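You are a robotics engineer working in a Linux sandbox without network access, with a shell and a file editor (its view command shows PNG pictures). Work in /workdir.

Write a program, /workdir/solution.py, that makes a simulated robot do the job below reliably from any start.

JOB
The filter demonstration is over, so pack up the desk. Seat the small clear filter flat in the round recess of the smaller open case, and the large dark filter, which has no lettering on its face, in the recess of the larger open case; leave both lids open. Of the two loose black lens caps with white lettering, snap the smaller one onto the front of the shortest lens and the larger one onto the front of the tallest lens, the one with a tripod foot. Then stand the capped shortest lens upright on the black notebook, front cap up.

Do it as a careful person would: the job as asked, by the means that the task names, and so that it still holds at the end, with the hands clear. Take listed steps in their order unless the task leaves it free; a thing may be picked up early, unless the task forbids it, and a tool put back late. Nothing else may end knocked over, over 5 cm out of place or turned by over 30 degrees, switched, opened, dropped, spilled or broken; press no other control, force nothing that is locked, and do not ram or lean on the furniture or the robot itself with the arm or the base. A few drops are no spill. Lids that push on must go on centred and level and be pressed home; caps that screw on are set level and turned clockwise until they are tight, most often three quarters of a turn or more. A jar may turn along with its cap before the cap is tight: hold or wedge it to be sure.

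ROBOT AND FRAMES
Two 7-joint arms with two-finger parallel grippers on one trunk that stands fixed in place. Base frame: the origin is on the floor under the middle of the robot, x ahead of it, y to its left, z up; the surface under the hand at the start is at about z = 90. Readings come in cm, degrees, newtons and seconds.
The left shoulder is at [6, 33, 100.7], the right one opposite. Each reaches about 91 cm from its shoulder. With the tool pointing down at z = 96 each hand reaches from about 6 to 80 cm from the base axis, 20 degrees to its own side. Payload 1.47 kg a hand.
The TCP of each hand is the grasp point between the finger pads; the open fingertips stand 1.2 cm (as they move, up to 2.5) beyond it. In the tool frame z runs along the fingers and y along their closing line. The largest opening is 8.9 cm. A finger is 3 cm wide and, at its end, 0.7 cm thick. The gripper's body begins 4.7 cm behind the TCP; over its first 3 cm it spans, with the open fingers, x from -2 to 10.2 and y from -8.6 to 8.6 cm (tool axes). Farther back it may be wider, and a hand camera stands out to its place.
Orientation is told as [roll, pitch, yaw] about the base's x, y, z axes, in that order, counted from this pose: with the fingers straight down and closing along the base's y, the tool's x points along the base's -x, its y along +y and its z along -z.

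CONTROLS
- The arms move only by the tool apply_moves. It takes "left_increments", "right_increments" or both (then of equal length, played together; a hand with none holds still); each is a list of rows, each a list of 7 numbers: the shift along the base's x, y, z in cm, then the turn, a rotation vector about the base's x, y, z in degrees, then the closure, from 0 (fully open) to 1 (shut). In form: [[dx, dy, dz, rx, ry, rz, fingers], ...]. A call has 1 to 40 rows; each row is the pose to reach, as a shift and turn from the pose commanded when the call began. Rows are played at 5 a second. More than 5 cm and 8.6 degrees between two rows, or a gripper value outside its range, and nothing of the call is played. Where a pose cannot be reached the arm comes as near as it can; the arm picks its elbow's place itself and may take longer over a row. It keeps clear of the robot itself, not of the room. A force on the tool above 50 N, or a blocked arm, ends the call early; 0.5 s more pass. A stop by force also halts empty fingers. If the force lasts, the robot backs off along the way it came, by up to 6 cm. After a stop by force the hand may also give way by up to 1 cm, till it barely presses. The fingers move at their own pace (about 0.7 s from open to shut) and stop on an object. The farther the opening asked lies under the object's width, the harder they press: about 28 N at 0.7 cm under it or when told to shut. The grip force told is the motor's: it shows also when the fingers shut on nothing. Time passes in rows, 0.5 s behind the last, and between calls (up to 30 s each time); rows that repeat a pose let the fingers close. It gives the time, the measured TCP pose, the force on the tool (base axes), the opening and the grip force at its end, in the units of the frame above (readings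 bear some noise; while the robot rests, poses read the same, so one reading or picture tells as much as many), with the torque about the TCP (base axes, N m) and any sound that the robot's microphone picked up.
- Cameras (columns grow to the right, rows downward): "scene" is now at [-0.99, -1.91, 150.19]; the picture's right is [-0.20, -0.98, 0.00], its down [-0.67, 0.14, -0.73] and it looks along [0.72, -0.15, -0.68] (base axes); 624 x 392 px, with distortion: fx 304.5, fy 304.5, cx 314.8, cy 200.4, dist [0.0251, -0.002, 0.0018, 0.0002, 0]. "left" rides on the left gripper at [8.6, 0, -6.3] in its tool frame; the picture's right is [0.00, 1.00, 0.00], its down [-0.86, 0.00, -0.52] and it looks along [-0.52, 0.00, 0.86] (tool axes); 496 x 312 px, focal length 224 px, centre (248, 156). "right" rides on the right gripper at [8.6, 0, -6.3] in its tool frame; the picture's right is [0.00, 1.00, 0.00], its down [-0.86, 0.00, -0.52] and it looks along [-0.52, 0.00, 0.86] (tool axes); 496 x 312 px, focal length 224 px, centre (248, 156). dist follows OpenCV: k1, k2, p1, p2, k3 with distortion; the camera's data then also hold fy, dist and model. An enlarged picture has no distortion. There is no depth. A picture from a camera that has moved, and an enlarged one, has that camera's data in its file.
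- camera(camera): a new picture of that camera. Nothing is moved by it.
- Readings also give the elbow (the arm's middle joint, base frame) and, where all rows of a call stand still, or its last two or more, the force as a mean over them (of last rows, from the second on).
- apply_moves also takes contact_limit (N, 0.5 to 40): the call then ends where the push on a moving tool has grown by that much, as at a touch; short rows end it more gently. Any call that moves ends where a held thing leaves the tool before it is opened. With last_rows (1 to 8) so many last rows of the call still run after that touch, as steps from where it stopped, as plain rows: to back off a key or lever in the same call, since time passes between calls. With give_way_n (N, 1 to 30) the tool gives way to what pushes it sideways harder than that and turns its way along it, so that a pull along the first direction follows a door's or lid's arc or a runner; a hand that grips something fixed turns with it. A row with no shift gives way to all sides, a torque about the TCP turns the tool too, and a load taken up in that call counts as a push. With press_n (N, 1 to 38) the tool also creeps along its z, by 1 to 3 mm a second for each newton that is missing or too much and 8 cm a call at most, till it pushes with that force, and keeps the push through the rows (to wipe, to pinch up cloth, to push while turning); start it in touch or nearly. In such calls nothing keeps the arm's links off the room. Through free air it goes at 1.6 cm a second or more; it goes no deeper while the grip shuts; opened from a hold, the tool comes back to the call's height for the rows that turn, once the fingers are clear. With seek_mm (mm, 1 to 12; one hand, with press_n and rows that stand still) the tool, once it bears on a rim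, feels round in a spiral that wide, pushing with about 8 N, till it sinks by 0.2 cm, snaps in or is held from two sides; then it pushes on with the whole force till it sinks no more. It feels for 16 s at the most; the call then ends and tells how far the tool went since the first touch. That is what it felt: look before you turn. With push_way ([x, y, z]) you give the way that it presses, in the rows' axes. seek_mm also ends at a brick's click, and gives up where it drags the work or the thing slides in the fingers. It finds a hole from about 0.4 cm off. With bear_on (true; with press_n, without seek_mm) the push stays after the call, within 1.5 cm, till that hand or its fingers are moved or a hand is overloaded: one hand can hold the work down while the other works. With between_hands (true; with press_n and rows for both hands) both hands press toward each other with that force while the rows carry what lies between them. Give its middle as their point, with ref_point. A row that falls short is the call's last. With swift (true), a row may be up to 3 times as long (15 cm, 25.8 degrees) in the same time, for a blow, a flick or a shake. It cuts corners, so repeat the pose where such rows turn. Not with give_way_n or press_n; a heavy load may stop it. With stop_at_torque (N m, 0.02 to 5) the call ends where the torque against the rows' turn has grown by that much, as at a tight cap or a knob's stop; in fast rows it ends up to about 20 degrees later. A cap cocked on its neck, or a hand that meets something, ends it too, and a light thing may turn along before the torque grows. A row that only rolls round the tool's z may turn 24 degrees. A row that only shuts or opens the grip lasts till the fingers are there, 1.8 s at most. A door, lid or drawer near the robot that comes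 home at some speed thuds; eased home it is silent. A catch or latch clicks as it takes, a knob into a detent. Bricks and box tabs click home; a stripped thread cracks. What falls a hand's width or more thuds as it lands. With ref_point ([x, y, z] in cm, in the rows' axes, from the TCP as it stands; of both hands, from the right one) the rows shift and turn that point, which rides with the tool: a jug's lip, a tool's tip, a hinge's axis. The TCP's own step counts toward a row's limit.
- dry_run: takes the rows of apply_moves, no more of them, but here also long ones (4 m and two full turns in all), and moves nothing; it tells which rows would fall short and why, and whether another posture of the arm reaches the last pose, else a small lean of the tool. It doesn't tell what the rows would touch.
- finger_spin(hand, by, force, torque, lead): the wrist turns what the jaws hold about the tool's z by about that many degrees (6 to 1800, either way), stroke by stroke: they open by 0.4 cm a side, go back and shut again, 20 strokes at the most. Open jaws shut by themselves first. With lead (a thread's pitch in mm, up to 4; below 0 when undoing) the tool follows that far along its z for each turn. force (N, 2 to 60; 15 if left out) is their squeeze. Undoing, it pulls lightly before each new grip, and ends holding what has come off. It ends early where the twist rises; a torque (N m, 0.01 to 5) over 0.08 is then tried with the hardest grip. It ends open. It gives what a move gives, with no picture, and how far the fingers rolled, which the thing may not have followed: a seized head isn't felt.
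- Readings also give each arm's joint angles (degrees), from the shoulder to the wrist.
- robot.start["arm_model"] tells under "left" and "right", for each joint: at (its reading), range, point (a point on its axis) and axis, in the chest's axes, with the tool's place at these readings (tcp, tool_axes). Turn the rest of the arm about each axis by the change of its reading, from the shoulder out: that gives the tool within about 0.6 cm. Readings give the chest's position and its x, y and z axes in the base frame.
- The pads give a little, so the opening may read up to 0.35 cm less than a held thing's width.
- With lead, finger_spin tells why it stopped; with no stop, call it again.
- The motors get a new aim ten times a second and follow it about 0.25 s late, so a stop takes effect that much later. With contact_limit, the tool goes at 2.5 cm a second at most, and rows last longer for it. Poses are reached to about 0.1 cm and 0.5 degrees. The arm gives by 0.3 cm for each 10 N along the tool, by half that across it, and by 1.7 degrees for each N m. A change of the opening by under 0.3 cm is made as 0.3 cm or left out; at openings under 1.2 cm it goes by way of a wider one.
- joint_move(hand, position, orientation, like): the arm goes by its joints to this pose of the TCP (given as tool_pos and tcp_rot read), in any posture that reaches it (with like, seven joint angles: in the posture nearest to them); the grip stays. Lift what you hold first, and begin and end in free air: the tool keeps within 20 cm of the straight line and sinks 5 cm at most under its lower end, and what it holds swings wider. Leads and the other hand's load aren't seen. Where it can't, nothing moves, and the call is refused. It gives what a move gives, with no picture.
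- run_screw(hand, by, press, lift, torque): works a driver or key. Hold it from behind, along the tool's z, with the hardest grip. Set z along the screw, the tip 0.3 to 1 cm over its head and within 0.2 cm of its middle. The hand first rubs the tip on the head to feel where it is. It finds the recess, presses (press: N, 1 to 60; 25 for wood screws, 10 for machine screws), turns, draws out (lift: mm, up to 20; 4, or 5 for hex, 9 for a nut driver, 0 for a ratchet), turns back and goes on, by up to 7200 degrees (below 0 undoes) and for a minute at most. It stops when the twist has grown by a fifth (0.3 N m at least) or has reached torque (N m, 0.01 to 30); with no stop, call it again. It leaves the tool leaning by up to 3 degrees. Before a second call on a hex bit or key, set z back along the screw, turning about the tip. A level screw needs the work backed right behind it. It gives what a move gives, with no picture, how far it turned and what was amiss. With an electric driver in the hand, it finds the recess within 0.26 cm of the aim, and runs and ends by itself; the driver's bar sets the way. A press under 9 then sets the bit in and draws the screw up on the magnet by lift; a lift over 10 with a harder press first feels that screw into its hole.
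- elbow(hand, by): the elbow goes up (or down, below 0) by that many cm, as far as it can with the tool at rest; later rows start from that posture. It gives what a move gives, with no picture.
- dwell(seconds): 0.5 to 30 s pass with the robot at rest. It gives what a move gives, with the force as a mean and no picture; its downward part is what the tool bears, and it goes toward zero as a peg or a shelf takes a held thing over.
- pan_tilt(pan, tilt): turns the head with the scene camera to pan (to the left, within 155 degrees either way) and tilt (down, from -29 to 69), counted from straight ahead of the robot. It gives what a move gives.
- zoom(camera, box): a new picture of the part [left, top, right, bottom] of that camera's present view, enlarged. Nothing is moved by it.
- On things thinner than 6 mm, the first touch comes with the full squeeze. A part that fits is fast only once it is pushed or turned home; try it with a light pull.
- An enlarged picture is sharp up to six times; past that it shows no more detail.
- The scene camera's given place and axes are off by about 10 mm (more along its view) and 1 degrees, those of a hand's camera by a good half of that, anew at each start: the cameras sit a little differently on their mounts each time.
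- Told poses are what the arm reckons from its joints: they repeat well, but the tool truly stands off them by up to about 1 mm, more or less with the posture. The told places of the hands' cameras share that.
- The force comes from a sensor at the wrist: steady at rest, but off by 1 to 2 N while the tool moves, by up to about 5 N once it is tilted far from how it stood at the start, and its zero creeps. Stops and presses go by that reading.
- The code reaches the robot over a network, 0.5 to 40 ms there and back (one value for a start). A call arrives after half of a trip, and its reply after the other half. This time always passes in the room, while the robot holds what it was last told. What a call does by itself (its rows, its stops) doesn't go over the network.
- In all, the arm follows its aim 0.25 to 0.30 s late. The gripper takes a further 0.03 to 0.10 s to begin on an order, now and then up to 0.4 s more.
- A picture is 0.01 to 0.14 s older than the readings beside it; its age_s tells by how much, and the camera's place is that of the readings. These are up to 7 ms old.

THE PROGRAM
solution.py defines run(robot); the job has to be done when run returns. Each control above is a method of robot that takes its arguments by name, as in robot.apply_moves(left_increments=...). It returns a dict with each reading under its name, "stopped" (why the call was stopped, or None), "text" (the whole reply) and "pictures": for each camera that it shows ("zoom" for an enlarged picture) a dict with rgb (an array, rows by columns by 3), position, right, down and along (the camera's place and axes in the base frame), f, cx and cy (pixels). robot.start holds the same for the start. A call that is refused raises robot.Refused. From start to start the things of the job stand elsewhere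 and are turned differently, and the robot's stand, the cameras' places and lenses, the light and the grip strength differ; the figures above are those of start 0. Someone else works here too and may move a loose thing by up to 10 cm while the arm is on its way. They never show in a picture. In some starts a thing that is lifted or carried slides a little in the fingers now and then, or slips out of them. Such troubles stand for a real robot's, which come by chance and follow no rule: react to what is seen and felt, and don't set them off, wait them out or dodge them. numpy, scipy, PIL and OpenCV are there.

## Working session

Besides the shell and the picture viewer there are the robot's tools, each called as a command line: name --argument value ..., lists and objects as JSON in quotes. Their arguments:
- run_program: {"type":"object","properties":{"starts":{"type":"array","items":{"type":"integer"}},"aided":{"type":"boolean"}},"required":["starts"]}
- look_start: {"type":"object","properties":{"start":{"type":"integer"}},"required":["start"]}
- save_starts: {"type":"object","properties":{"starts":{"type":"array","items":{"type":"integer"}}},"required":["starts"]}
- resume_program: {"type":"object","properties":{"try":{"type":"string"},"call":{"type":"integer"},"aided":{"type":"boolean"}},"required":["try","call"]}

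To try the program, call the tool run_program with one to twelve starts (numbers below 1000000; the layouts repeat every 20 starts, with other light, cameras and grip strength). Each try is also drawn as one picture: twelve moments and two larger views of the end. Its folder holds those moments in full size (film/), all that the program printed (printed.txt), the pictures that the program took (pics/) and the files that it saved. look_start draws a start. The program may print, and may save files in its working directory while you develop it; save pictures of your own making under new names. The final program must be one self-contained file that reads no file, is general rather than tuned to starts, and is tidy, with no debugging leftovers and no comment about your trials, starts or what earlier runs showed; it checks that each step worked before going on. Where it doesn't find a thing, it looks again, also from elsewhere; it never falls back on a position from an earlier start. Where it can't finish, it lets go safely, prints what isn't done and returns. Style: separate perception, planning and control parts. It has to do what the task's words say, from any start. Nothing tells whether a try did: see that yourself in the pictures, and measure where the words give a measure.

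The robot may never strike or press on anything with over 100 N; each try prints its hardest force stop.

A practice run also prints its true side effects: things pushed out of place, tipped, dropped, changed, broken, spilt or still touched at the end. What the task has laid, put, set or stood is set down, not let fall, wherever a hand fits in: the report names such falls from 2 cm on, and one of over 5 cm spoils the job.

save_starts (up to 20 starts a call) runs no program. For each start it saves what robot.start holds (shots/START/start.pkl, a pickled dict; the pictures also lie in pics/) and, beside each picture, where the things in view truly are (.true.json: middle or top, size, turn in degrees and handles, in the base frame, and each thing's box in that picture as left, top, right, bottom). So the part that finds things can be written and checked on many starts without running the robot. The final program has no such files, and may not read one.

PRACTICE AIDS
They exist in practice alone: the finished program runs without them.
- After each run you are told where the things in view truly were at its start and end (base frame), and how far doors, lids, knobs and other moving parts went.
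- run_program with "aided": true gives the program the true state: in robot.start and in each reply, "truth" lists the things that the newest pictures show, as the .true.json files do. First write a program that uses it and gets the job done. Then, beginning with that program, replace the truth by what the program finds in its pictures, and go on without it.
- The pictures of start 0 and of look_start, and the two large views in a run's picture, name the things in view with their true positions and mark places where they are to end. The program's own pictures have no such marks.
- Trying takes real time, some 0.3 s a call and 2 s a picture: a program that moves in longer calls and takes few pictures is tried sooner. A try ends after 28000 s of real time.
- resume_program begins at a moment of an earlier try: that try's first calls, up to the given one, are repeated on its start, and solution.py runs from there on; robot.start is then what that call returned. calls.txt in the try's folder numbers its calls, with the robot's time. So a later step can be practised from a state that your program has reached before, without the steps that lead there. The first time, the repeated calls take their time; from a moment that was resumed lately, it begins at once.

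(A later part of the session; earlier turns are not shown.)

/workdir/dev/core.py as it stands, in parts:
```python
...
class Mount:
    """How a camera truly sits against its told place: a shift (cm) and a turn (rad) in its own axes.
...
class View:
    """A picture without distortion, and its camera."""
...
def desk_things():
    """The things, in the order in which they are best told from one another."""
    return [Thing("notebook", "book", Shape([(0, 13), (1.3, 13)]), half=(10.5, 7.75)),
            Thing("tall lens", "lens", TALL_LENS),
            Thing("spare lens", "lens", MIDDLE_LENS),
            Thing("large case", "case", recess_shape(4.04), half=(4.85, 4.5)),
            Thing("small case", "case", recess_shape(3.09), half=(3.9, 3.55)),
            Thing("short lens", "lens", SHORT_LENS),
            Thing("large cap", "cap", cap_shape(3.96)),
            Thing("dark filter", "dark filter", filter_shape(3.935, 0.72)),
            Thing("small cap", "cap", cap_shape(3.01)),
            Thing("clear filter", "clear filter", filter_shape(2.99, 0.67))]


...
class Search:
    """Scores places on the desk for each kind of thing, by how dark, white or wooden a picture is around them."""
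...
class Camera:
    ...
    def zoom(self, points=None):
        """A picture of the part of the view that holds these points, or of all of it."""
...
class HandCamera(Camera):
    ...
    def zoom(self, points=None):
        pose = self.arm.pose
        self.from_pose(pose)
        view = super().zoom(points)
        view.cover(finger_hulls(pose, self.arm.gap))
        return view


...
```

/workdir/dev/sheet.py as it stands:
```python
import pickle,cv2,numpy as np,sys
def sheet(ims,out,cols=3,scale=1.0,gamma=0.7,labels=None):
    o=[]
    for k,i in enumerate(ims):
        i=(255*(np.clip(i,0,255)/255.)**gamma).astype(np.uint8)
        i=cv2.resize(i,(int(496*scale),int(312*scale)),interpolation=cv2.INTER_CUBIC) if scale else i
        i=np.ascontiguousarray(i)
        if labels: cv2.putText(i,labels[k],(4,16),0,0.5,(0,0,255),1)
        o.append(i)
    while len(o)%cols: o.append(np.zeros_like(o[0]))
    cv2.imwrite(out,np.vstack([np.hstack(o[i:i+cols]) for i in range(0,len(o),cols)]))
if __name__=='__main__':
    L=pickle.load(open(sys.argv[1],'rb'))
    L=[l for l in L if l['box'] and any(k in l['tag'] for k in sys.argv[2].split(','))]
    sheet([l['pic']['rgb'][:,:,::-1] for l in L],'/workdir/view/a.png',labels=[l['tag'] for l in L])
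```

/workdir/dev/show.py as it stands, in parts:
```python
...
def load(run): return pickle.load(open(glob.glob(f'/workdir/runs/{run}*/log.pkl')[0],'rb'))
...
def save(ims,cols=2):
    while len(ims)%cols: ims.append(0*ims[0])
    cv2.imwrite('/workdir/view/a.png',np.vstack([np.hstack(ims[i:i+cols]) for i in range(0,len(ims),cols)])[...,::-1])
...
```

```bash
cd /workdir; grep -v -E ' (foot|settled|press|go|yaw|recognise) ' runs/070_start1138/trace.txt | awk '$1+0>430 && $1+0<1600' | grep -v -E 'seen (tall|short|large|dark|small cap|note|spare)|double|measured (large|small) case' | sed 's/clear filter/CF/g; s/  */ /g' | cut -c1-160 | head -130
```

```text
433s #58 gripped CF right 5.89 27.3
438s #58 TROUBLE the right hand lost what it held
439s #58 fell CF [60.6 -3.7 t8 z89.9 y-92.0] [64.9 -5.1 90. ] [64.9 -5. 96.4]
445s #59 seen small case 0.84 [66.36 -3.37 90.34] 96 
457s #61 darkened 0.11 [60.82 -3.65 90.95]
457s #61 on top CF [60.6 -3.7 t8 z89.9 y-92.0] small case None
464s #62 seen small case 0.81 [66.35 -3.39 90.34] 96 
468s #63 seen CF 0.54 [60.73 -2.42 90.02] 0 MOVED
468s #63 seen small case 0.75 [66.58 -2.08 90.34] 96 
474s #64 seen CF 0.44 [60.54 -3.71 90.02] 0 
474s #64 seen small case 0.87 [66.36 -3.41 90.34] 96 
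485s #66 measured CF [60.6 -3.7 t8 z89.9 y-92.0] (-0.07,0.02,90.60 t9.0 s0.88 v1.00) (-0.17,-0.03,90.03 t0.0 s0.39 v1.00)
490s #67 confirmed CF [60.6 -3.7 t8 z89.9 y-92.0] (-0.10,0.04,90.61 t9.0 s0.88 v1.00)
502s #67 gripped CF right 5.07 0.8
504s #67 TROUBLE the fingers missed the CF
512s #68 seen small case 0.82 [66.28 -3.27 90.34] 96 
512s #68 seen CF 0.41 [60.43 -3.41 90.02] 0 
524s #70 darkened 0.06 [60.82 -3.41 90.95]
524s #70 on top CF [60.5 -3.4 t8 z90.0 y-88.0] small case None
537s #71 seen CF 0.77 [60.56 -3.54 90.02] 0 
537s #71 seen small case 0.88 [66.35 -3.35 90.34] 96 
548s #73 measured CF [60.5 -3.4 t8 z90.0 y-88.0] (0.10,-0.06,90.41 t8.0 s0.88 v1.00) (0.04,-0.02,90.03 t0.0 s0.69 v1.00)
565s #74 confirmed CF [60.5 -3.4 t8 z90.0 y-88.0] (-0.18,0.08,90.42 t8.0 s0.84 v1.00)
575s #74 gripped CF right 5.97 27.3
590s #74 put down CF [50.7 -3.4 t0 z90.0 y-73.0] [50.3 -3.3 90. ] -0.03
606s #75 seen CF 0.99 [50.64 -3.31 90.02] 0 
606s #75 seen small case 1.00 [66.41 -3.31 90.34] 96 
617s #77 measured CF [50.7 -3.4 t0 z90.0 y-73.0] (-0.03,-0.03,90.04 t1.6 s1.00 v1.00) (-0.03,-0.02,90.03 t0.0 s1.00 v1.00)
633s #78 seen small case 0.96 [66.26 -3.21 90.34] 94 
633s #78 seen CF 0.54 [50.49 -3.49 90.02] 0 
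659s #81 seen small case 1.00 [66.44 -3.32 90.34] 94 
659s #81 seen CF 1.00 [50.65 -3.35 90.02] 0 
686s #84 seen small case 0.96 [66.29 -3.21 90.34] 94 
686s #84 seen CF 0.53 [50.52 -3.47 90.02] 0 
710s #87 seen small case 1.00 [66.39 -3.3 90.34] 94 
710s #87 seen CF 1.00 [50.63 -3.31 90.02] 0 
721s #89 measured CF [50.7 -3.4 t0 z90.0 y-73.0] (-0.00,-0.01,90.02 t1.2 s1.00 v1.00) (-0.00,-0.02,90.02 t0.0 s1.00 v1.00)
736s #90 confirmed CF [50.7 -3.4 t0 z90.0 y-73.0] (-0.29,0.02,90.02 t0.0 s1.00 v1.00)
745s #90 desk touch 0.01
747s #90 gripped CF right 5.73 21.7
752s #90 TROUBLE the right hand lost what it held
753s #90 fell CF [65.0 -4.6 t4 z90.4 y-44.0] [65.2 -4.9 90. ] [65.2 -4.9 96.3]
759s #91 seen CF 0.54 [65.02 -4.48 90.02] 0 MOVED
771s #93 darkened -0.00 [ 57.77 -11.75 90.91]
771s #93 on top CF [65.0 -4.6 t4 z90.4 y-44.0] small case None
777s #94 seen CF 0.55 [64.99 -4.47 90.02] 0 
788s #96 measured CF [65.0 -4.6 t4 z90.4 y-44.0] (-0.19,0.05,90.89 t3.5 s0.93 v1.00) (-0.32,-0.11,90.03 t0.0 s0.41 v1.00)
792s #97 confirmed CF [65.0 -4.6 t4 z90.4 y-44.0] (-0.17,0.05,90.90 t3.5 s0.72 v1.00)
806s #97 gripped CF right 5.11 0.6
808s #97 TROUBLE the fingers missed the CF
816s #98 seen CF 0.56 [65.39 -4.78 90.02] 0 
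828s #100 darkened 0.05 [65.27 -4.91 90.91]
828s #100 on top CF [65.3 -4.9 t4 z90.4 y-43.0] small case None
834s #101 seen CF 0.57 [65.38 -4.73 90.02] 0 
846s #103 measured CF [65.3 -4.9 t4 z90.4 y-43.0] (-0.10,0.06,90.95 t3.2 s0.94 v1.00) (-0.24,-0.10,90.03 t0.0 s0.43 v1.00)
850s #104 confirmed CF [65.3 -4.9 t4 z90.4 y-43.0] (-0.13,0.04,90.95 t3.2 s0.67 v1.00)
859s #104 gripped CF right 5.11 0.3
860s #104 TROUBLE the fingers missed the CF
869s #105 seen CF 0.57 [65.8 -5.12 90.02] 0 
881s #107 darkened 0.12 [65.69 -5.21 90.91]
881s #107 on top CF [65.7 -5.2 t4 z90.4 y-43.0] small case None
887s #108 seen CF 0.54 [65.76 -5.13 90.02] 0 
898s #110 measured CF [65.7 -5.2 t4 z90.4 y-43.0] (-0.11,0.02,90.95 t3.2 s0.91 v1.00) (-0.25,-0.13,90.02 t0.0 s0.44 v1.00)
903s #111 confirmed CF [65.7 -5.2 t4 z90.4 y-43.0] (-0.14,0.02,90.95 t3.2 s0.76 v1.00)
912s #111 lifted off 0
913s #111 gripped CF right 5.11 1.3
915s #111 TROUBLE the fingers missed the CF
924s #112 seen CF 0.60 [65.92 -4.96 90.02] 0 
936s #114 darkened 0.07 [65.75 -5.09 90.91]
936s #114 on top CF [65.8 -5.1 t4 z90.5 y-44.0] small case None
942s #115 seen CF 0.60 [65.87 -4.91 90.02] 0 
953s #117 measured CF [65.8 -5.1 t4 z90.5 y-44.0] (-0.11,0.09,90.95 t3.2 s0.84 v1.00) (-0.25,-0.06,90.03 t0.0 s0.44 v1.00)
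957s #118 confirmed CF [65.8 -5.1 t4 z90.5 y-44.0] (-0.12,0.09,90.94 t3.2 s0.69 v1.00)
967s #118 lifted off 0
968s #118 gripped CF right 5.11 0.9
969s #118 TROUBLE the fingers missed the CF
978s #119 seen CF 0.57 [66.41 -5.22 90.02] 0 
990s #121 darkened 0.15 [66.29 -5.33 90.91]
990s #121 on top CF [66.3 -5.3 t4 z90.5 y-42.0] small case [66.25909482 -5.30155437 90.57196823]
1005s #121 gripped CF right 6.01 22.3
1020s #121 put down CF [56.3 -5.3 t0 z90.0 y-48.0] [56.3 -5.3 90. ] 0.04
1028s #122 seen CF 0.74 [56.2 -5.41 90.02] 0 
1028s #122 seen small case 0.97 [67.15 -3.59 90.34] 94 
1039s #124 measured CF [56.3 -5.3 t0 z90.0 y-48.0] (-0.12,0.03,90.21 t2.9 s0.96 v1.00) (-0.15,0.03,90.04 t0.0 s0.61 v1.00)
1056s #125 confirmed CF [56.3 -5.3 t0 z90.0 y-48.0] (0.09,-0.12,90.19 t2.9 s1.00 v1.00)
1069s #125 gripped CF left 5.11 0.9
1071s #125 TROUBLE the fingers missed the CF
1080s #126 seen CF 1.00 [56.55 -5.09 90.02] 0 
1080s #126 seen small case 1.00 [67.2 -3.67 90.34] 94 
1092s #128 darkened -0.00 [ 57.77 -11.75 90.91]
1092s #128 on top CF [56.6 -5.1 t0 z90.0 y-45.0] small case None
1098s #129 seen CF 1.00 [56.57 -5.12 90.02] 0 
1098s #129 seen small case 1.00 [67.22 -3.68 90.34] 94 
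1109s #131 measured CF [56.6 -5.1 t0 z90.0 y-45.0] (0.02,-0.07,90.03 t1.4 s1.00 v1.00) (0.03,-0.08,90.02 t0.0 s1.00 v1.00)
1122s #132 seen small case 0.96 [67.12 -3.59 90.34] 98 
1122s #132 seen CF 0.73 [56.46 -5.2 90.02] 0 
1147s #135 seen small case 1.00 [67.26 -3.73 90.34] 98 
1147s #135 seen CF 1.00 [56.6 -5.17 90.02] 0 
1172s #138 seen small case 0.97 [67.1 -3.61 90.34] 98 
1172s #138 seen CF 0.73 [56.45 -5.22 90.02] 0 
1195s #141 seen small case 1.00 [67.23 -3.71 90.34] 98 
1195s #141 seen CF 1.00 [56.57 -5.13 90.02] 0 
1206s #143 measured CF [56.6 -5.1 t0 z90.0 y-45.0] (0.04,-0.08,90.03 t1.2 s1.00 v1.00) (0.04,-0.09,90.02 t0.0 s1.00 v1.00)
1224s #144 confirmed CF [56.6 -5.1 t0 z90.0 y-45.0] (-0.25,-0.02,90.03 t0.0 s1.00 v1.00)
1232s #144 desk touch 0.01
1237s #144 gripped CF right 5.73 21.8
1242s #144 TROUBLE the right hand lost what it held
1243s #144 fell CF [65.1 -7.2 t0 z90.7 y7.0] [66.4 -6.6 90. ] [66.7 -5.5 96.4]
1249s #145 seen CF 0.71 [65.18 -7.09 90.02] 0 MOVED
1249s #145 seen small case 0.89 [67.14 -3.57 90.34] 98 
1261s #147 darkened 0.36 [64.96 -7.21 90.94]
1261s #147 on top CF [65.1 -7.2 t0 z90.7 y7.0] small case [64.98715922 -7.21017476 90.60432256]
1274s #147 gripped CF right 6.01 27.5
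1289s #147 put down CF [55.2 -7.1 t0 z90.0 y1.0] [55.1 -7.2 90. ] -0.12
1297s #148 seen CF 0.71 [55.05 -7.14 90.02] 0 
1297s #148 seen small case 0.96 [67.17 -3.54 90.34] 98 
1308s #150 measured CF [55.2 -7.1 t0 z90.0 y1.0] (-0.16,0.05,90.19 t1.9 s0.93 v1.00) (-0.18,0.02,90.04 t0.0 s0.76 v1.00)
1314s #151 seen small case 0.97 [67.14 -3.56 90.34] 98 
1314s #151 seen CF 0.68 [55.03 -7.17 90.02] 0 
1332s #154 seen small case 0.96 [67.06 -3.57 90.34] 98 
1332s #154 seen CF 0.68 [54.98 -7.2 90.02] 0 
1354s #157 confirmed small case [67.3 -3.6 t0 z90.0 y-173.0] (-0.10,0.08,90.62 t0.9 s1.00 v1.00)
1377s #158 seen small case 0.97 [66.11 -2.56 90.34] 98 
1377s #158 seen CF 0.70 [55.04 -7.15 90.02] 0 
1394s #161 seen small case 0.97 [66. -2.59 90.34] 98 
1394s #161 seen CF 0.69 [54.98 -7.17 90.02] 0 
1412s #164 seen small case 0.97 [66.1 -2.58 90.34] 98 
1412s #164 seen CF 0.68 [55.03 -7.16 90.02] 0 
1430s #167 seen small case 0.97 [66.08 -2.62 90.34] 98 
1430s #167 seen CF 0.70 [55.03 -7.19 90.02] 0 
```

```bash
cd /workdir; grep -E ' plan ' runs/070_start1135/trace.txt | head -3; grep -E ' (mount|desk felt)' runs/070_start1138/trace.txt | cut -c1-200; echo; grep -h -E 'plan (dark|clear) filter' runs/0[567]*/trace.txt | sed 's/.*lean //; s/)//' | sort -n | uniq -c | tr '\n' ';'; echo; grep -h TROUBLE runs/059*/trace.txt runs/06[346]*/trace.txt runs/070*/trace.txt | sed 's/.*TROUBLE //; s/left/X/; s/right/X/' | cut -c1-70 | sort | uniq -c | sort -rn
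```

```text
255s #35 plan dark filter right (merit 4.40 yaw 235 lean 7)
346s #45 plan dark filter right (merit 4.40 yaw 236 lean 6)
468s #61 plan clear filter left (merit 4.14 yaw 164 lean 0)
41s #2 desk felt [34.  1. 93.] 0.02
59s #2 desk felt [ 32. -19.  93.] 0.02
82s #8 mount [ 0.338  0.163  0.433 -0.001  0.001  0.006] clear filter [42.0 0.7 t0 z90.0 y-147.0] (0.01,-0.07,90.02 t0.0 s0.93 v1.00)
121s #15 mount [0.251 0.184 0.332 0.003 0.013 0.008] large case [54.0 -12.8 t4 z90.0 y91.0] (-0.14,0.02,90.34 t3.4 s0.98 v1.00)
131s #17 mount height small cap [37.0 -29.0 t0 z90.0 y-90.0] (-0.12,-0.11,89.51 t0.0 s1.00 v1.00)

    139 0;      7 1;      5 2;      3 3;      2 4;      4 5;      2 6;      6 7;     26 8;      1 9;      1 11;      9 14;      1 30;
     25 the X hand lost what it held
     13 the fingers missed the clear filter
     11 the dark filter did not lie flat in its recess
      6 the fingers missed the dark filter
      6 the clear filter did not lie flat in its recess
      4 neither hand can take the dark filter
      3 there is no place to set the dark filter down
      3 the fingers did not get down beside the dark filter
      2 the small cap did not snap on
      2 the fingers did not get down beside the clear filter
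      2 the clear filter has been moved
      2 the X hand finds no clear way
      2 neither hand could take the clear filter straight to the small case
      1 the short lens does not meet the notebook where it should
      1 the clear filter has slipped
      1 the clear filter does not meet the small case where it should
      1 neither hand could take the large cap straight to the tall lens
```

```bash
cd /workdir; grep -n 'no place to set' runs/059*/trace.txt runs/06[346]*/trace.txt runs/070*/trace.txt | cut -c1-120; grep -h -B8 -A6 'no place to set' runs/06[34]*/trace.txt runs/070*/trace.txt| grep -v -E ' (seen|foot|settled|recognise)' | cut -c1-170 | head -40
```

```text
runs/064_start1115/trace.txt:170:272s #36 TROUBLE there is no place to set the dark filter down
runs/064_start1115/trace.txt:171:272s #36 TROUBLE there is no place to set the dark filter down
runs/064_start1115/trace.txt:172:274s #36 TROUBLE there is no place to set the dark filter down
244s #35 plan dark filter right (merit 2.37 yaw 204 lean 2)
244s #35 go left [((32.6), (5.2), (123.0), 196), ((29.1), (8.8), (123.0), 196), ((29.1), (8.8), (123.0), 196)]
257s #35 go right [((29.8), (0.9), (123.0), 204), ((32.7), (4.9), (123.0), 204), ((32.7), (4.9), (98.4), 204)]
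260s #36 confirmed dark filter [34.5 5.7 t7 z90.0 y-91.0] (-0.00,0.01,90.66 t8.3 s0.95 v1.00)
261s #36 go right [((32.7), (4.9), (98.4), 204), ((35.5), (6.3), (98.4), 204), ((35.5), (6.3), (96.0), 204)]
269s #36 gripped dark filter right 7.72 21.8
272s #36 TROUBLE there is no place to set the dark filter down
272s #36 TROUBLE there is no place to set the dark filter down
274s #36 TROUBLE there is no place to set the dark filter down
279s #36 put straight down dark filter [33.9 5.6 t7 z90.0 y-100.0]
281s #36 go right [((35.5), (6.5), (123.0), 204), ((32.5), (2.5), (123.0), 204), ((32.5), (2.5), (123.0), 204)]
```

```bash
cd /workdir; sed -n 140,166p runs/064_start1115/trace.txt | cut -c1-150; cat dev/show.py | head -30; cat > /tmp/t4.py <<'E'
import sys; sys.path.insert(0,'/workdir/dev')
from show import *
L=load('064_start1115')
for i in (33,):
    l=L[i-1]; print(l['by'],l['cam'],l['pic']['position'])
    m=Mount(l['pic']); m.error=l['err']; m.gains=l['gains']; v=View(l['pic'],m)
    v.covered=np.unpackbits(l['covered'])[:v.covered.size].reshape(v.covered.shape)
    s=Search(v,90.0); from PIL import Image
    Image.fromarray(np.hstack([np.uint8(np.clip(v.rgb,0,255)),np.dstack([np.uint8(np.nan_to_num(s.maps['dark'])*255),s.desk*120,v.covered*120])])).save('/workdir/view/a.png')
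E
python3 /tmp/t4.py
```

```text
222s #30 gripped dark filter left 6.96 0.6
224s #30 TROUBLE the fingers missed the dark filter
226s #30 go left [((34.9), (7.6), (123.0), 207), ((31.1), (10.9), (123.0), 207), ((31.1), (10.9), (123.0), 207)]
232s #31 seen large case 0.97 [48.94  6.93 90.34] 0 
232s #31 seen small case 0.95 [36.75 13.44 90.34] 258 
232s #31 seen short lens 0.91 [43.   -6.07 90.02] 0 
232s #31 seen dark filter 1.00 [34.42  5.53 90.02] 0 
232s #31 seen small cap 1.00 [32.05 -9.18 90.02] 0 
232s #31 seen clear filter 0.85 [35.43 24.06 90.02] 0 
234s #31 go left [((30.6), (12.1), (123.0), 77), ((34.4), (8.9), (123.0), 77), ((34.4), (8.9), (100.4), 77)]
237s #32 recognise dark filter [34.24  6.28 90.94] 0.26 1.00
237s #32 lost dark filter [34.5 5.7 t7 z90.0 y-91.0]
237s #33 seen large case 1.00 [48.86  7.05 90.34] 0 
237s #33 seen small case 1.00 [36.84 13.78 90.34] 258 
237s #33 seen dark filter 1.00 [34.48  5.84 90.02] 0 
237s #33 seen clear filter 1.00 [35.41 23.95 90.02] 0 
237s #33 go left [((34.4), (8.9), (100.4), 77), ((35.0), (7.8), (100.4), 76), ((35.0), (7.8), (99.7), 76)]
239s #34 recognise dark filter [34.44  5.74 90.58] 1.00 1.00
239s #34 go left [((35.0), (7.8), (100.3), 76), ((32.6), (5.2), (100.3), 196), ((32.6), (5.2), (100.3), 196)]
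244s #35 recognise dark filter [34.33  5.6  90.57] 0.99 1.00
244s #35 measured dark filter [34.5 5.7 t7 z90.0 y-91.0] (-0.07,-0.02,90.68 t8.3 s0.92 v1.00) (-0.09,0.20,90.03 t0.0 s0.21 v1.00)
244s #35 yaw dark filter [34.5 5.7 t7 z90.0 y-91.0] 0.00
244s #35 plan dark filter right (merit 2.37 yaw 204 lean 2)
244s #35 go left [((32.6), (5.2), (123.0), 196), ((29.1), (8.8), (123.0), 196), ((29.1), (8.8), (123.0), 196)]
257s #35 go right [((29.8), (0.9), (123.0), 204), ((32.7), (4.9), (123.0), 204), ((32.7), (4.9), (98.4), 204)]
260s #36 confirmed dark filter [34.5 5.7 t7 z90.0 y-91.0] (-0.00,0.01,90.66 t8.3 s0.95 v1.00)
261s #36 go right [((32.7), (4.9), (98.4), 204), ((35.5), (6.3), (98.4), 204), ((35.5), (6.3), (96.0), 204)]
import sys,glob,pickle; sys.path.insert(0,'/workdir/dev')
from trace_run import *
from sheet import sheet
def load(run): return pickle.load(open(glob.glob(f'/workdir/runs/{run}*/log.pkl')[0],'rb'))
def tool(l):
    h=l['cam']; ax=Rotation.from_euler('xyz',l['read'][h+'_tcp_rot'],degrees=True).as_matrix()@TOOL_DOWN
    up=-ax[:,2]; return Pose(np.array(l['read'][h+'_tool_pos']),bearing(leaning(up).T@-ax[:,0]),up),l['read'][h+'_finger_gap']
def mk(l,err=None):
    m=Mount(l['pic']); m.gains=l.get('gains',m.gains)
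    if err is not None: m.error=np.array(err,float)
    v=View(l['pic'],m)
    if l['cam']!='scene': v.cover(finger_hulls(*tool(l)))
    return v
def overlay(v,shape,at,up=UP,reach=.2,k=2):
    im=cv2.resize((255*(v.rgb/255)**.7).astype(np.uint8),None,fx=k,fy=k,interpolation=cv2.INTER_CUBIC)
    e,_=trace(v,shape,at,up,reach)
    if len(e):
        m=shape.miss(*v.rays(e),at,up)
        for p,d in zip(e,m): cv2.circle(im,tuple(((p+.5)*k).astype(int)),2,(0,255,0) if abs(d)<.06 else (255,0,0) if d>0 else (0,0,255),-1)
    return im
def save(ims,cols=2):
    while len(ims)%cols: ims.append(0*ims[0])
    cv2.imwrite('/workdir/view/a.png',np.vstack([np.hstack(ims[i:i+cols]) for i in range(0,len(ims),cols)])[...,::-1])
def known_desk(l,without=()):
    D=Desk()
    for t in D.things:
        x=l['T'].get(TN.get(t.name))
        if x and t.name not in without:
            c=np.array(x.get('top',x.get('centre')),float); t.at=flat(c)+(90+t.rest_height)*UP; t.doubt=.3
            t.yaw=x['yaw']-(90 if t.kind=='case' else 0)
['views_all_round', 'find_again', 'look_around', 'picture', 'zoom'] left [ 32.44   0.58 106.72]
```

View /workdir/view/a.png

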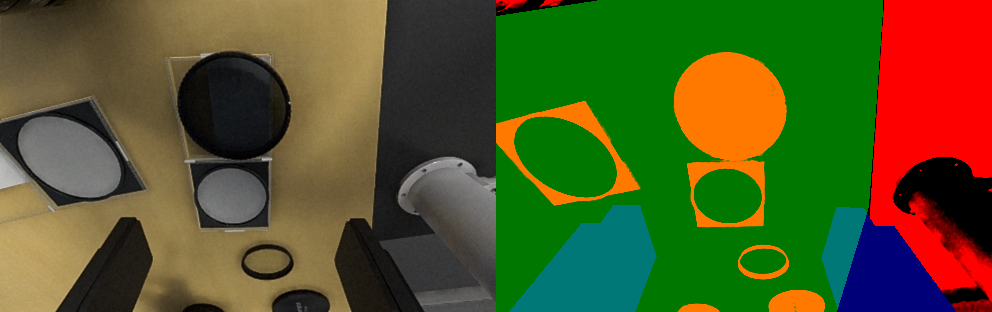

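```bash
cd /workdir; awk '$2>259 && $2<273' runs/070_start1135/moves.txt | cut -c1-230; echo; awk '$2>350 && $2<362' runs/070_start1135/moves.txt | cut -c1-230; echo; awk '$2>212 && $2<225' runs/064_start1115/moves.txt | cut -c1-230; grep -A3 'def tip_reach' src/a_head.py
```

```text
142 259.2 r 14 [32.94, 5.1, 98.33] 8.87 F [0.2, 0.0, 0.0] pol:[33.9 6.9 90.9]t7z[90.0 91.7]  
144 260.2 r 2 [32.94, 5.1, 98.34] 8.87 F [0.4, 0.0, 0.0] pol:[33.9 6.9 90.9]t7z[90.0 91.7]  
145 261.9 r 6 [34.56, 7.02, 95.96] 8.87 F [0.3, 0.1, -0.1] pol:[33.9 6.9 90.9]t7z[90.0 91.7]  
146 262.9 r 2 [34.3, 6.89, 93.58] 8.87 F [0.3, 0.2, 0.2] pol:[33.9 6.9 90.9]t7z[90.0 91.7]  
147 265.6 r 11 conta=2.0 [34.22, 6.79, 92.52] 8.87 F [0.4, 0.1, 0.0] pol:[33.9 6.9 90.9]t7z[90.0 91.7]  
148 266.4 r 1 [34.23, 6.79, 92.54] 8.87 F [0.3, -0.1, -0.1] pol:[33.9 6.9 90.9]t7z[90.0 91.7]  
149 267.2 r 1 [34.12, 6.91, 92.52] 8.87 F [0.2, 0.3, -0.1] pol:[33.9 6.9 90.9]t7z[90.0 91.7]  
150 269.3 r 2 [34.28, 6.97, 92.99] 7.0 F [0.9, -0.1, 1.7] pol:[33.2 7.1 90.9]t6z[90.1 91.6] stopped in row 2 (right hand): the held thing left the tool; the comma 
151 270.2 r 2 [34.01, 7.15, 92.87] 7.11 F [0.3, 1.3, 7.5] pol:[33.2 7.2 90.9]t6z[90.1 91.6]  
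152 272.2 r 2 [34.06, 7.13, 92.97] 8.87 F [0.5, 0.2, -0.2] pol:[33.0 7.3 90.9]t7z[90.0 91.7]  

195 351.0 r 2 [31.94, 5.6, 98.3] 8.87 F [0.5, 0.1, -0.1] pol:[33.0 7.3 90.9]t7z[90.0 91.7]  
196 352.8 r 6 [33.53, 7.41, 95.94] 8.87 F [0.1, 0.2, 0.0] pol:[33.0 7.3 90.9]t7z[90.0 91.7]  
197 353.7 r 2 [33.25, 7.29, 93.59] 8.87 F [0.2, 0.1, 0.0] pol:[33.0 7.3 90.9]t7z[90.0 91.7]  
198 356.5 r 11 conta=2.0 [33.19, 7.3, 92.48] 8.87 F [0.4, 0.4, 0.0] pol:[33.0 7.3 90.9]t7z[90.0 91.7]  
199 357.2 r 1 [33.19, 7.3, 92.5] 8.87 F [0.5, 0.3, 0.0] pol:[33.0 7.3 90.9]t7z[90.0 91.7]  
200 358.6 r 2 [33.24, 7.29, 92.58] 7.92 F [1.8, 0.1, 2.3] pol:[33.0 7.1 90.9]t6z[90.1 91.7]  
201 359.8 r 3 [33.29, 7.31, 93.29] 7.92 F [0.4, 0.2, -0.6] pol:[33.1 7.2 91.6]t6z[90.8 92.4]  
202 360.7 r 2 [33.5, 7.44, 95.87] 7.92 F [0.3, 0.4, -0.8] pol:[33.3 7.3 94.2]t6z[93.4 95.0]  

118 212.2 l 20 [32.18, 6.14, 100.39] 8.88 F [-0.1, 0.4, -0.3] pol:[33.9 6.9 90.9]t7z[90.0 91.7]  
119 213.3 l 3 [32.19, 6.13, 98.47] 8.88 F [-0.3, 0.5, -0.2] pol:[33.9 6.9 90.9]t7z[90.0 91.7]  
121 214.3 l 2 [32.19, 6.13, 98.49] 8.88 F [-0.5, 0.3, -0.3] pol:[33.9 6.9 90.9]t7z[90.0 91.7]  
122 216.1 l 6 [34.88, 7.63, 96.06] 8.88 F [-0.5, 0.5, -0.4] pol:[33.9 6.9 90.9]t7z[90.0 91.7]  
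123 217.1 l 2 [34.81, 7.58, 93.71] 8.88 F [0.0, 0.4, -0.4] pol:[33.9 6.9 90.9]t7z[90.0 91.7]  
124 219.8 l 11 conta=2.0 [34.91, 7.56, 92.67] 8.88 F [-0.4, 0.6, -0.1] pol:[33.9 6.9 90.9]t7z[90.0 91.7]  
125 220.6 l 1 [34.92, 7.55, 92.69] 8.88 F [-0.4, 0.5, 0.0] pol:[33.9 6.9 90.9]t7z[90.0 91.7]  
126 222.3 l 2 [34.95, 7.48, 92.82] 6.96 F [-0.4, 1.3, 3.1] pol:[34.3 5.9 90.9]t7z[90.0 91.7] c58:[36.7 13.7 90.7]t5z[90.0 91.4]  
127 223.5 l 2 [34.9, 7.53, 92.68] 8.88 F [-0.4, 0.5, -0.2] pol:[34.5 5.7 90.9]t7z[90.0 91.7] c58:[36.8 13.5 90.7]t5z[90.0 91.4]  
128 224.7 l 3 [34.88, 7.53, 93.51] 8.88 F [-0.5, 0.2, -0.6] pol:[34.5 5.7 90.9]t7z[90.0 91.7] c58:[36.8 13.5 90.7]t5z[90.0 91.4]  
def tip_reach(gap):
    """How far the fingertips stand beyond the TCP; their linkage swings on 5.5 cm arms."""
    return float(np.sqrt(5.5 ** 2 - (gap / 2 - 0.9) ** 2) - 2.97)
```

```bash
cd /workdir; cat > solution.py <<'E'
import numpy as np
from PIL import Image
def run(robot):
    ims=[]
    def shot():
        p=robot.zoom(camera='right',box=[124,156,372,312])['pictures']['zoom']; ims.append(np.asarray(p['rgb']))
    def tr(r): return [(t['name'][:9]+t['name'][-5:],t.get('centre'),t.get('tilt')) for t in r['truth'] if t['name'] in('77mm polarizing filter','58mm UV filter case','58mm UV filter case lid')]
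    shot()
    for gap in (8.5,8.15,7.8,7.4,7.0):
        r=robot.apply_moves(right_increments=[[0,0,0,0,0,0,1-gap/8.9]]*2)
        print(gap,r['right_finger_gap'],r['right_gripper_force'],r['right_tool_pos'],r['right_tcp_rot'],r['right_force'],tr(r),r['stopped'] and r['stopped'][:50]); shot()
    Image.fromarray(np.uint8(255*(np.vstack([np.hstack(ims[:3]),np.hstack(ims[3:])])/255)**0.6)).save('/workdir/view/a.png')
E
```

```text
(no output)
```

resume_program --try "070_start1135" --call 149 --aided true

```text
start 1135: the program ran to its end; ended at 273 s after 11 calls; force stops 0; side effects: case uv58 lid is still touched; filter cpl77 is still touched; filter cpl77 ring is still touched; picture: runs/071_start1135/film.png
truly, at the start (base frame, cm): 58mm UV filter middle [35.6, 24.3, 90.3], turned 82.0 degrees; 58mm UV filter case top [36.3, 14.8, 90.7], turned -10.0 degrees; 77mm polarizing filter middle [33.9, 6.9, 90.9], turned -90.0 degrees; 77mm polarizing filter case top [49.0, 7.0, 90.3], turned 90.0 degrees; standard prime lens middle [43.0, -6.0, 93.6], turned -90.0 degrees; telephoto zoom lens middle [47.0, 35.0, 101.5], turned -90.0 degrees; standard prime rear cap middle [43.0, -6.0, 90.7], turned -90.0 degrees; notebook middle [45.2, -24.5, 90.6], turned 84.0 degrees; standard lens focus ring middle [43.0, -6.0, 94.9], turned to 0.0 degrees (shut 0.0, open 110.0); standard prime front cap middle [32.0, -9.0, 90.4], turned -90.0 degrees; telephoto lens focus ring middle [47.0, 35.0, 107.3], turned to 0.0 degrees (shut 0.0, open 110.0); 77mm polarizer ring middle [34.0, 6.9, 91.3], turned to -0.0 degrees (shut 0.0, open 360.0); 58mm UV filter case lid middle [34.9, 7.0, 90.2], turned to 175.0 degrees (shut 0.0, open 175.0);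 telephoto lens zoom ring middle [47.0, 35.0, 102.5], turned to 0.0 degrees (shut 0.0, open 80.0); 58mm UV filter case middle [36.3, 14.8, 90.7], turned -10.0 degrees; 77mm polarizing filter case middle [49.0, 7.0, 90.4], turned 90.0 degrees
truly, at the end (base frame, cm): 58mm UV filter middle [35.6, 24.3, 90.3], turned 82.0 degrees; 58mm UV filter case top [36.3, 14.8, 90.7], turned -10.0 degrees; 77mm polarizing filter middle [34.1, 6.9, 90.9], turned -89.0 degrees; 77mm polarizing filter case top [49.0, 7.0, 90.3], turned 90.0 degrees; standard prime lens middle [43.0, -6.0, 93.6], turned -90.0 degrees; telephoto zoom lens middle [47.0, 35.0, 101.5], turned -90.0 degrees; standard prime rear cap middle [43.0, -6.0, 90.7], turned -90.0 degrees; notebook middle [45.2, -24.5, 90.6], turned 84.0 degrees; 77mm polarizer ring middle [34.1, 6.9, 91.2], turned to 0.0 degrees (shut 0.0, open 360.0); 58mm UV filter case lid middle [34.9, 7.1, 90.2], turned to 175.0 degrees (shut 0.0, open 175.0); 58mm UV filter case middle [36.3, 14.9, 90.7], turned -10.0 degrees; 77mm polarizing filter case middle [49.0, 7.0, 90.4], turned 90.0 degrees; standard lens focus ring middle [43.0, -6.0, 94.9], turned to 0.0 degrees (shut 0.0, open 110.0); standard prime front cap middle [32.0, -9.0, 90.4], turned -90.0 degrees; 77mm polarizing filter case lid middle [58.8, 7.0, 90.6], turned to 175.0 degrees (shut 0.0, open 175.0); telephoto zoom front cap middle [33.0, 35.0, 90.4], turned -90.0 degrees
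truly, parts that move: standard lens focus ring turns from 0 (shut) to 110 (open) degrees: 0 at the start, 0 to 0 on the way, 0 at the end; telephoto lens focus ring turns from 0 (shut) to 110 (open) degrees: 0 at the start, 0 to 0 on the way, 0 at the end; 77mm polarizer ring turns from 0 (shut) to 360 (open) degrees: -0 at the start, -0 to -0 on the way, 0 at the end; 58mm UV filter case lid turns from 0 (shut) to 175 (open) degrees: 175 at the start, 175 to 175 on the way, 175 at the end; telephoto lens zoom ring turns from 0 (shut) to 80 (open) degrees: 0 at the start, 0 to 0 on the way, 0 at the end; tripod collar turns from 0 (shut) to 90 (open) degrees: 0 at the start, 0 to 0 on the way, 0 at the end; wide lens focus ring turns from 0 (shut) to 110 (open) degrees: 0 at the start, 0 to 0 on the way, 0 at the end; 77mm polarizing filter case lid turns from 0 (shut) to 175 (open) degrees: 175 at the start, 175 to 175 on the way, 175 at the end
8.5 8.47 0.0 [34.12, 6.91, 92.48] [-3.9, -5.5, -124.8] [0.5, 0.1, -0.1] [('58mm UV f case', None, None), ('77mm polailter', [33.9, 6.9, 90.9], 7), ('58mm UV fe lid', [34.9, 7.0, 90.2], None), ('58mm UV f case', [36.3, 14.8, 90.7], 5)] None
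8.15 8.23 1.3 [34.15, 6.91, 92.53] [-3.8, -5.5, -124.8] [1.4, -0.1, 0.9] [('58mm UV f case', None, None), ('77mm polailter', [33.9, 6.9, 90.9], 7), ('58mm UV fe lid', [34.9, 7.0, 90.2], None), ('58mm UV f case', [36.3, 14.8, 90.7], 5)] None
7.8 7.89 2.3 [34.27, 6.86, 92.63] [-3.9, -5.6, -124.9] [1.4, -1.1, 3.3] [('58mm UV f case', None, None), ('77mm polailter', [34.0, 6.9, 90.9], 7), ('58mm UV fe lid', [34.9, 7.1, 90.2], None), ('58mm UV f case', [36.3, 14.8, 90.7], 5)] None
7.4 7.55 18.1 [34.29, 6.9, 92.77] [-3.6, -5.3, -125.2] [2.2, -0.5, 4.6] [('58mm UV f case', None, None), ('77mm polailter', [34.1, 6.9, 90.9], 7), ('58mm UV fe lid', [34.9, 7.1, 90.2], None), ('58mm UV f case', [36.3, 14.9, 90.7], 5)] None
7.0 7.55 18.1 [34.26, 6.92, 92.77] [-3.6, -5.3, -125.2] [1.8, -0.4, 4.5] [('58mm UV f case', None, None), ('77mm polailter', [34.1, 6.9, 90.9], 7), ('58mm UV fe lid', [34.9, 7.1, 90.2], None), ('58mm UV f case', [36.3, 14.9, 90.7], 5)] None
```

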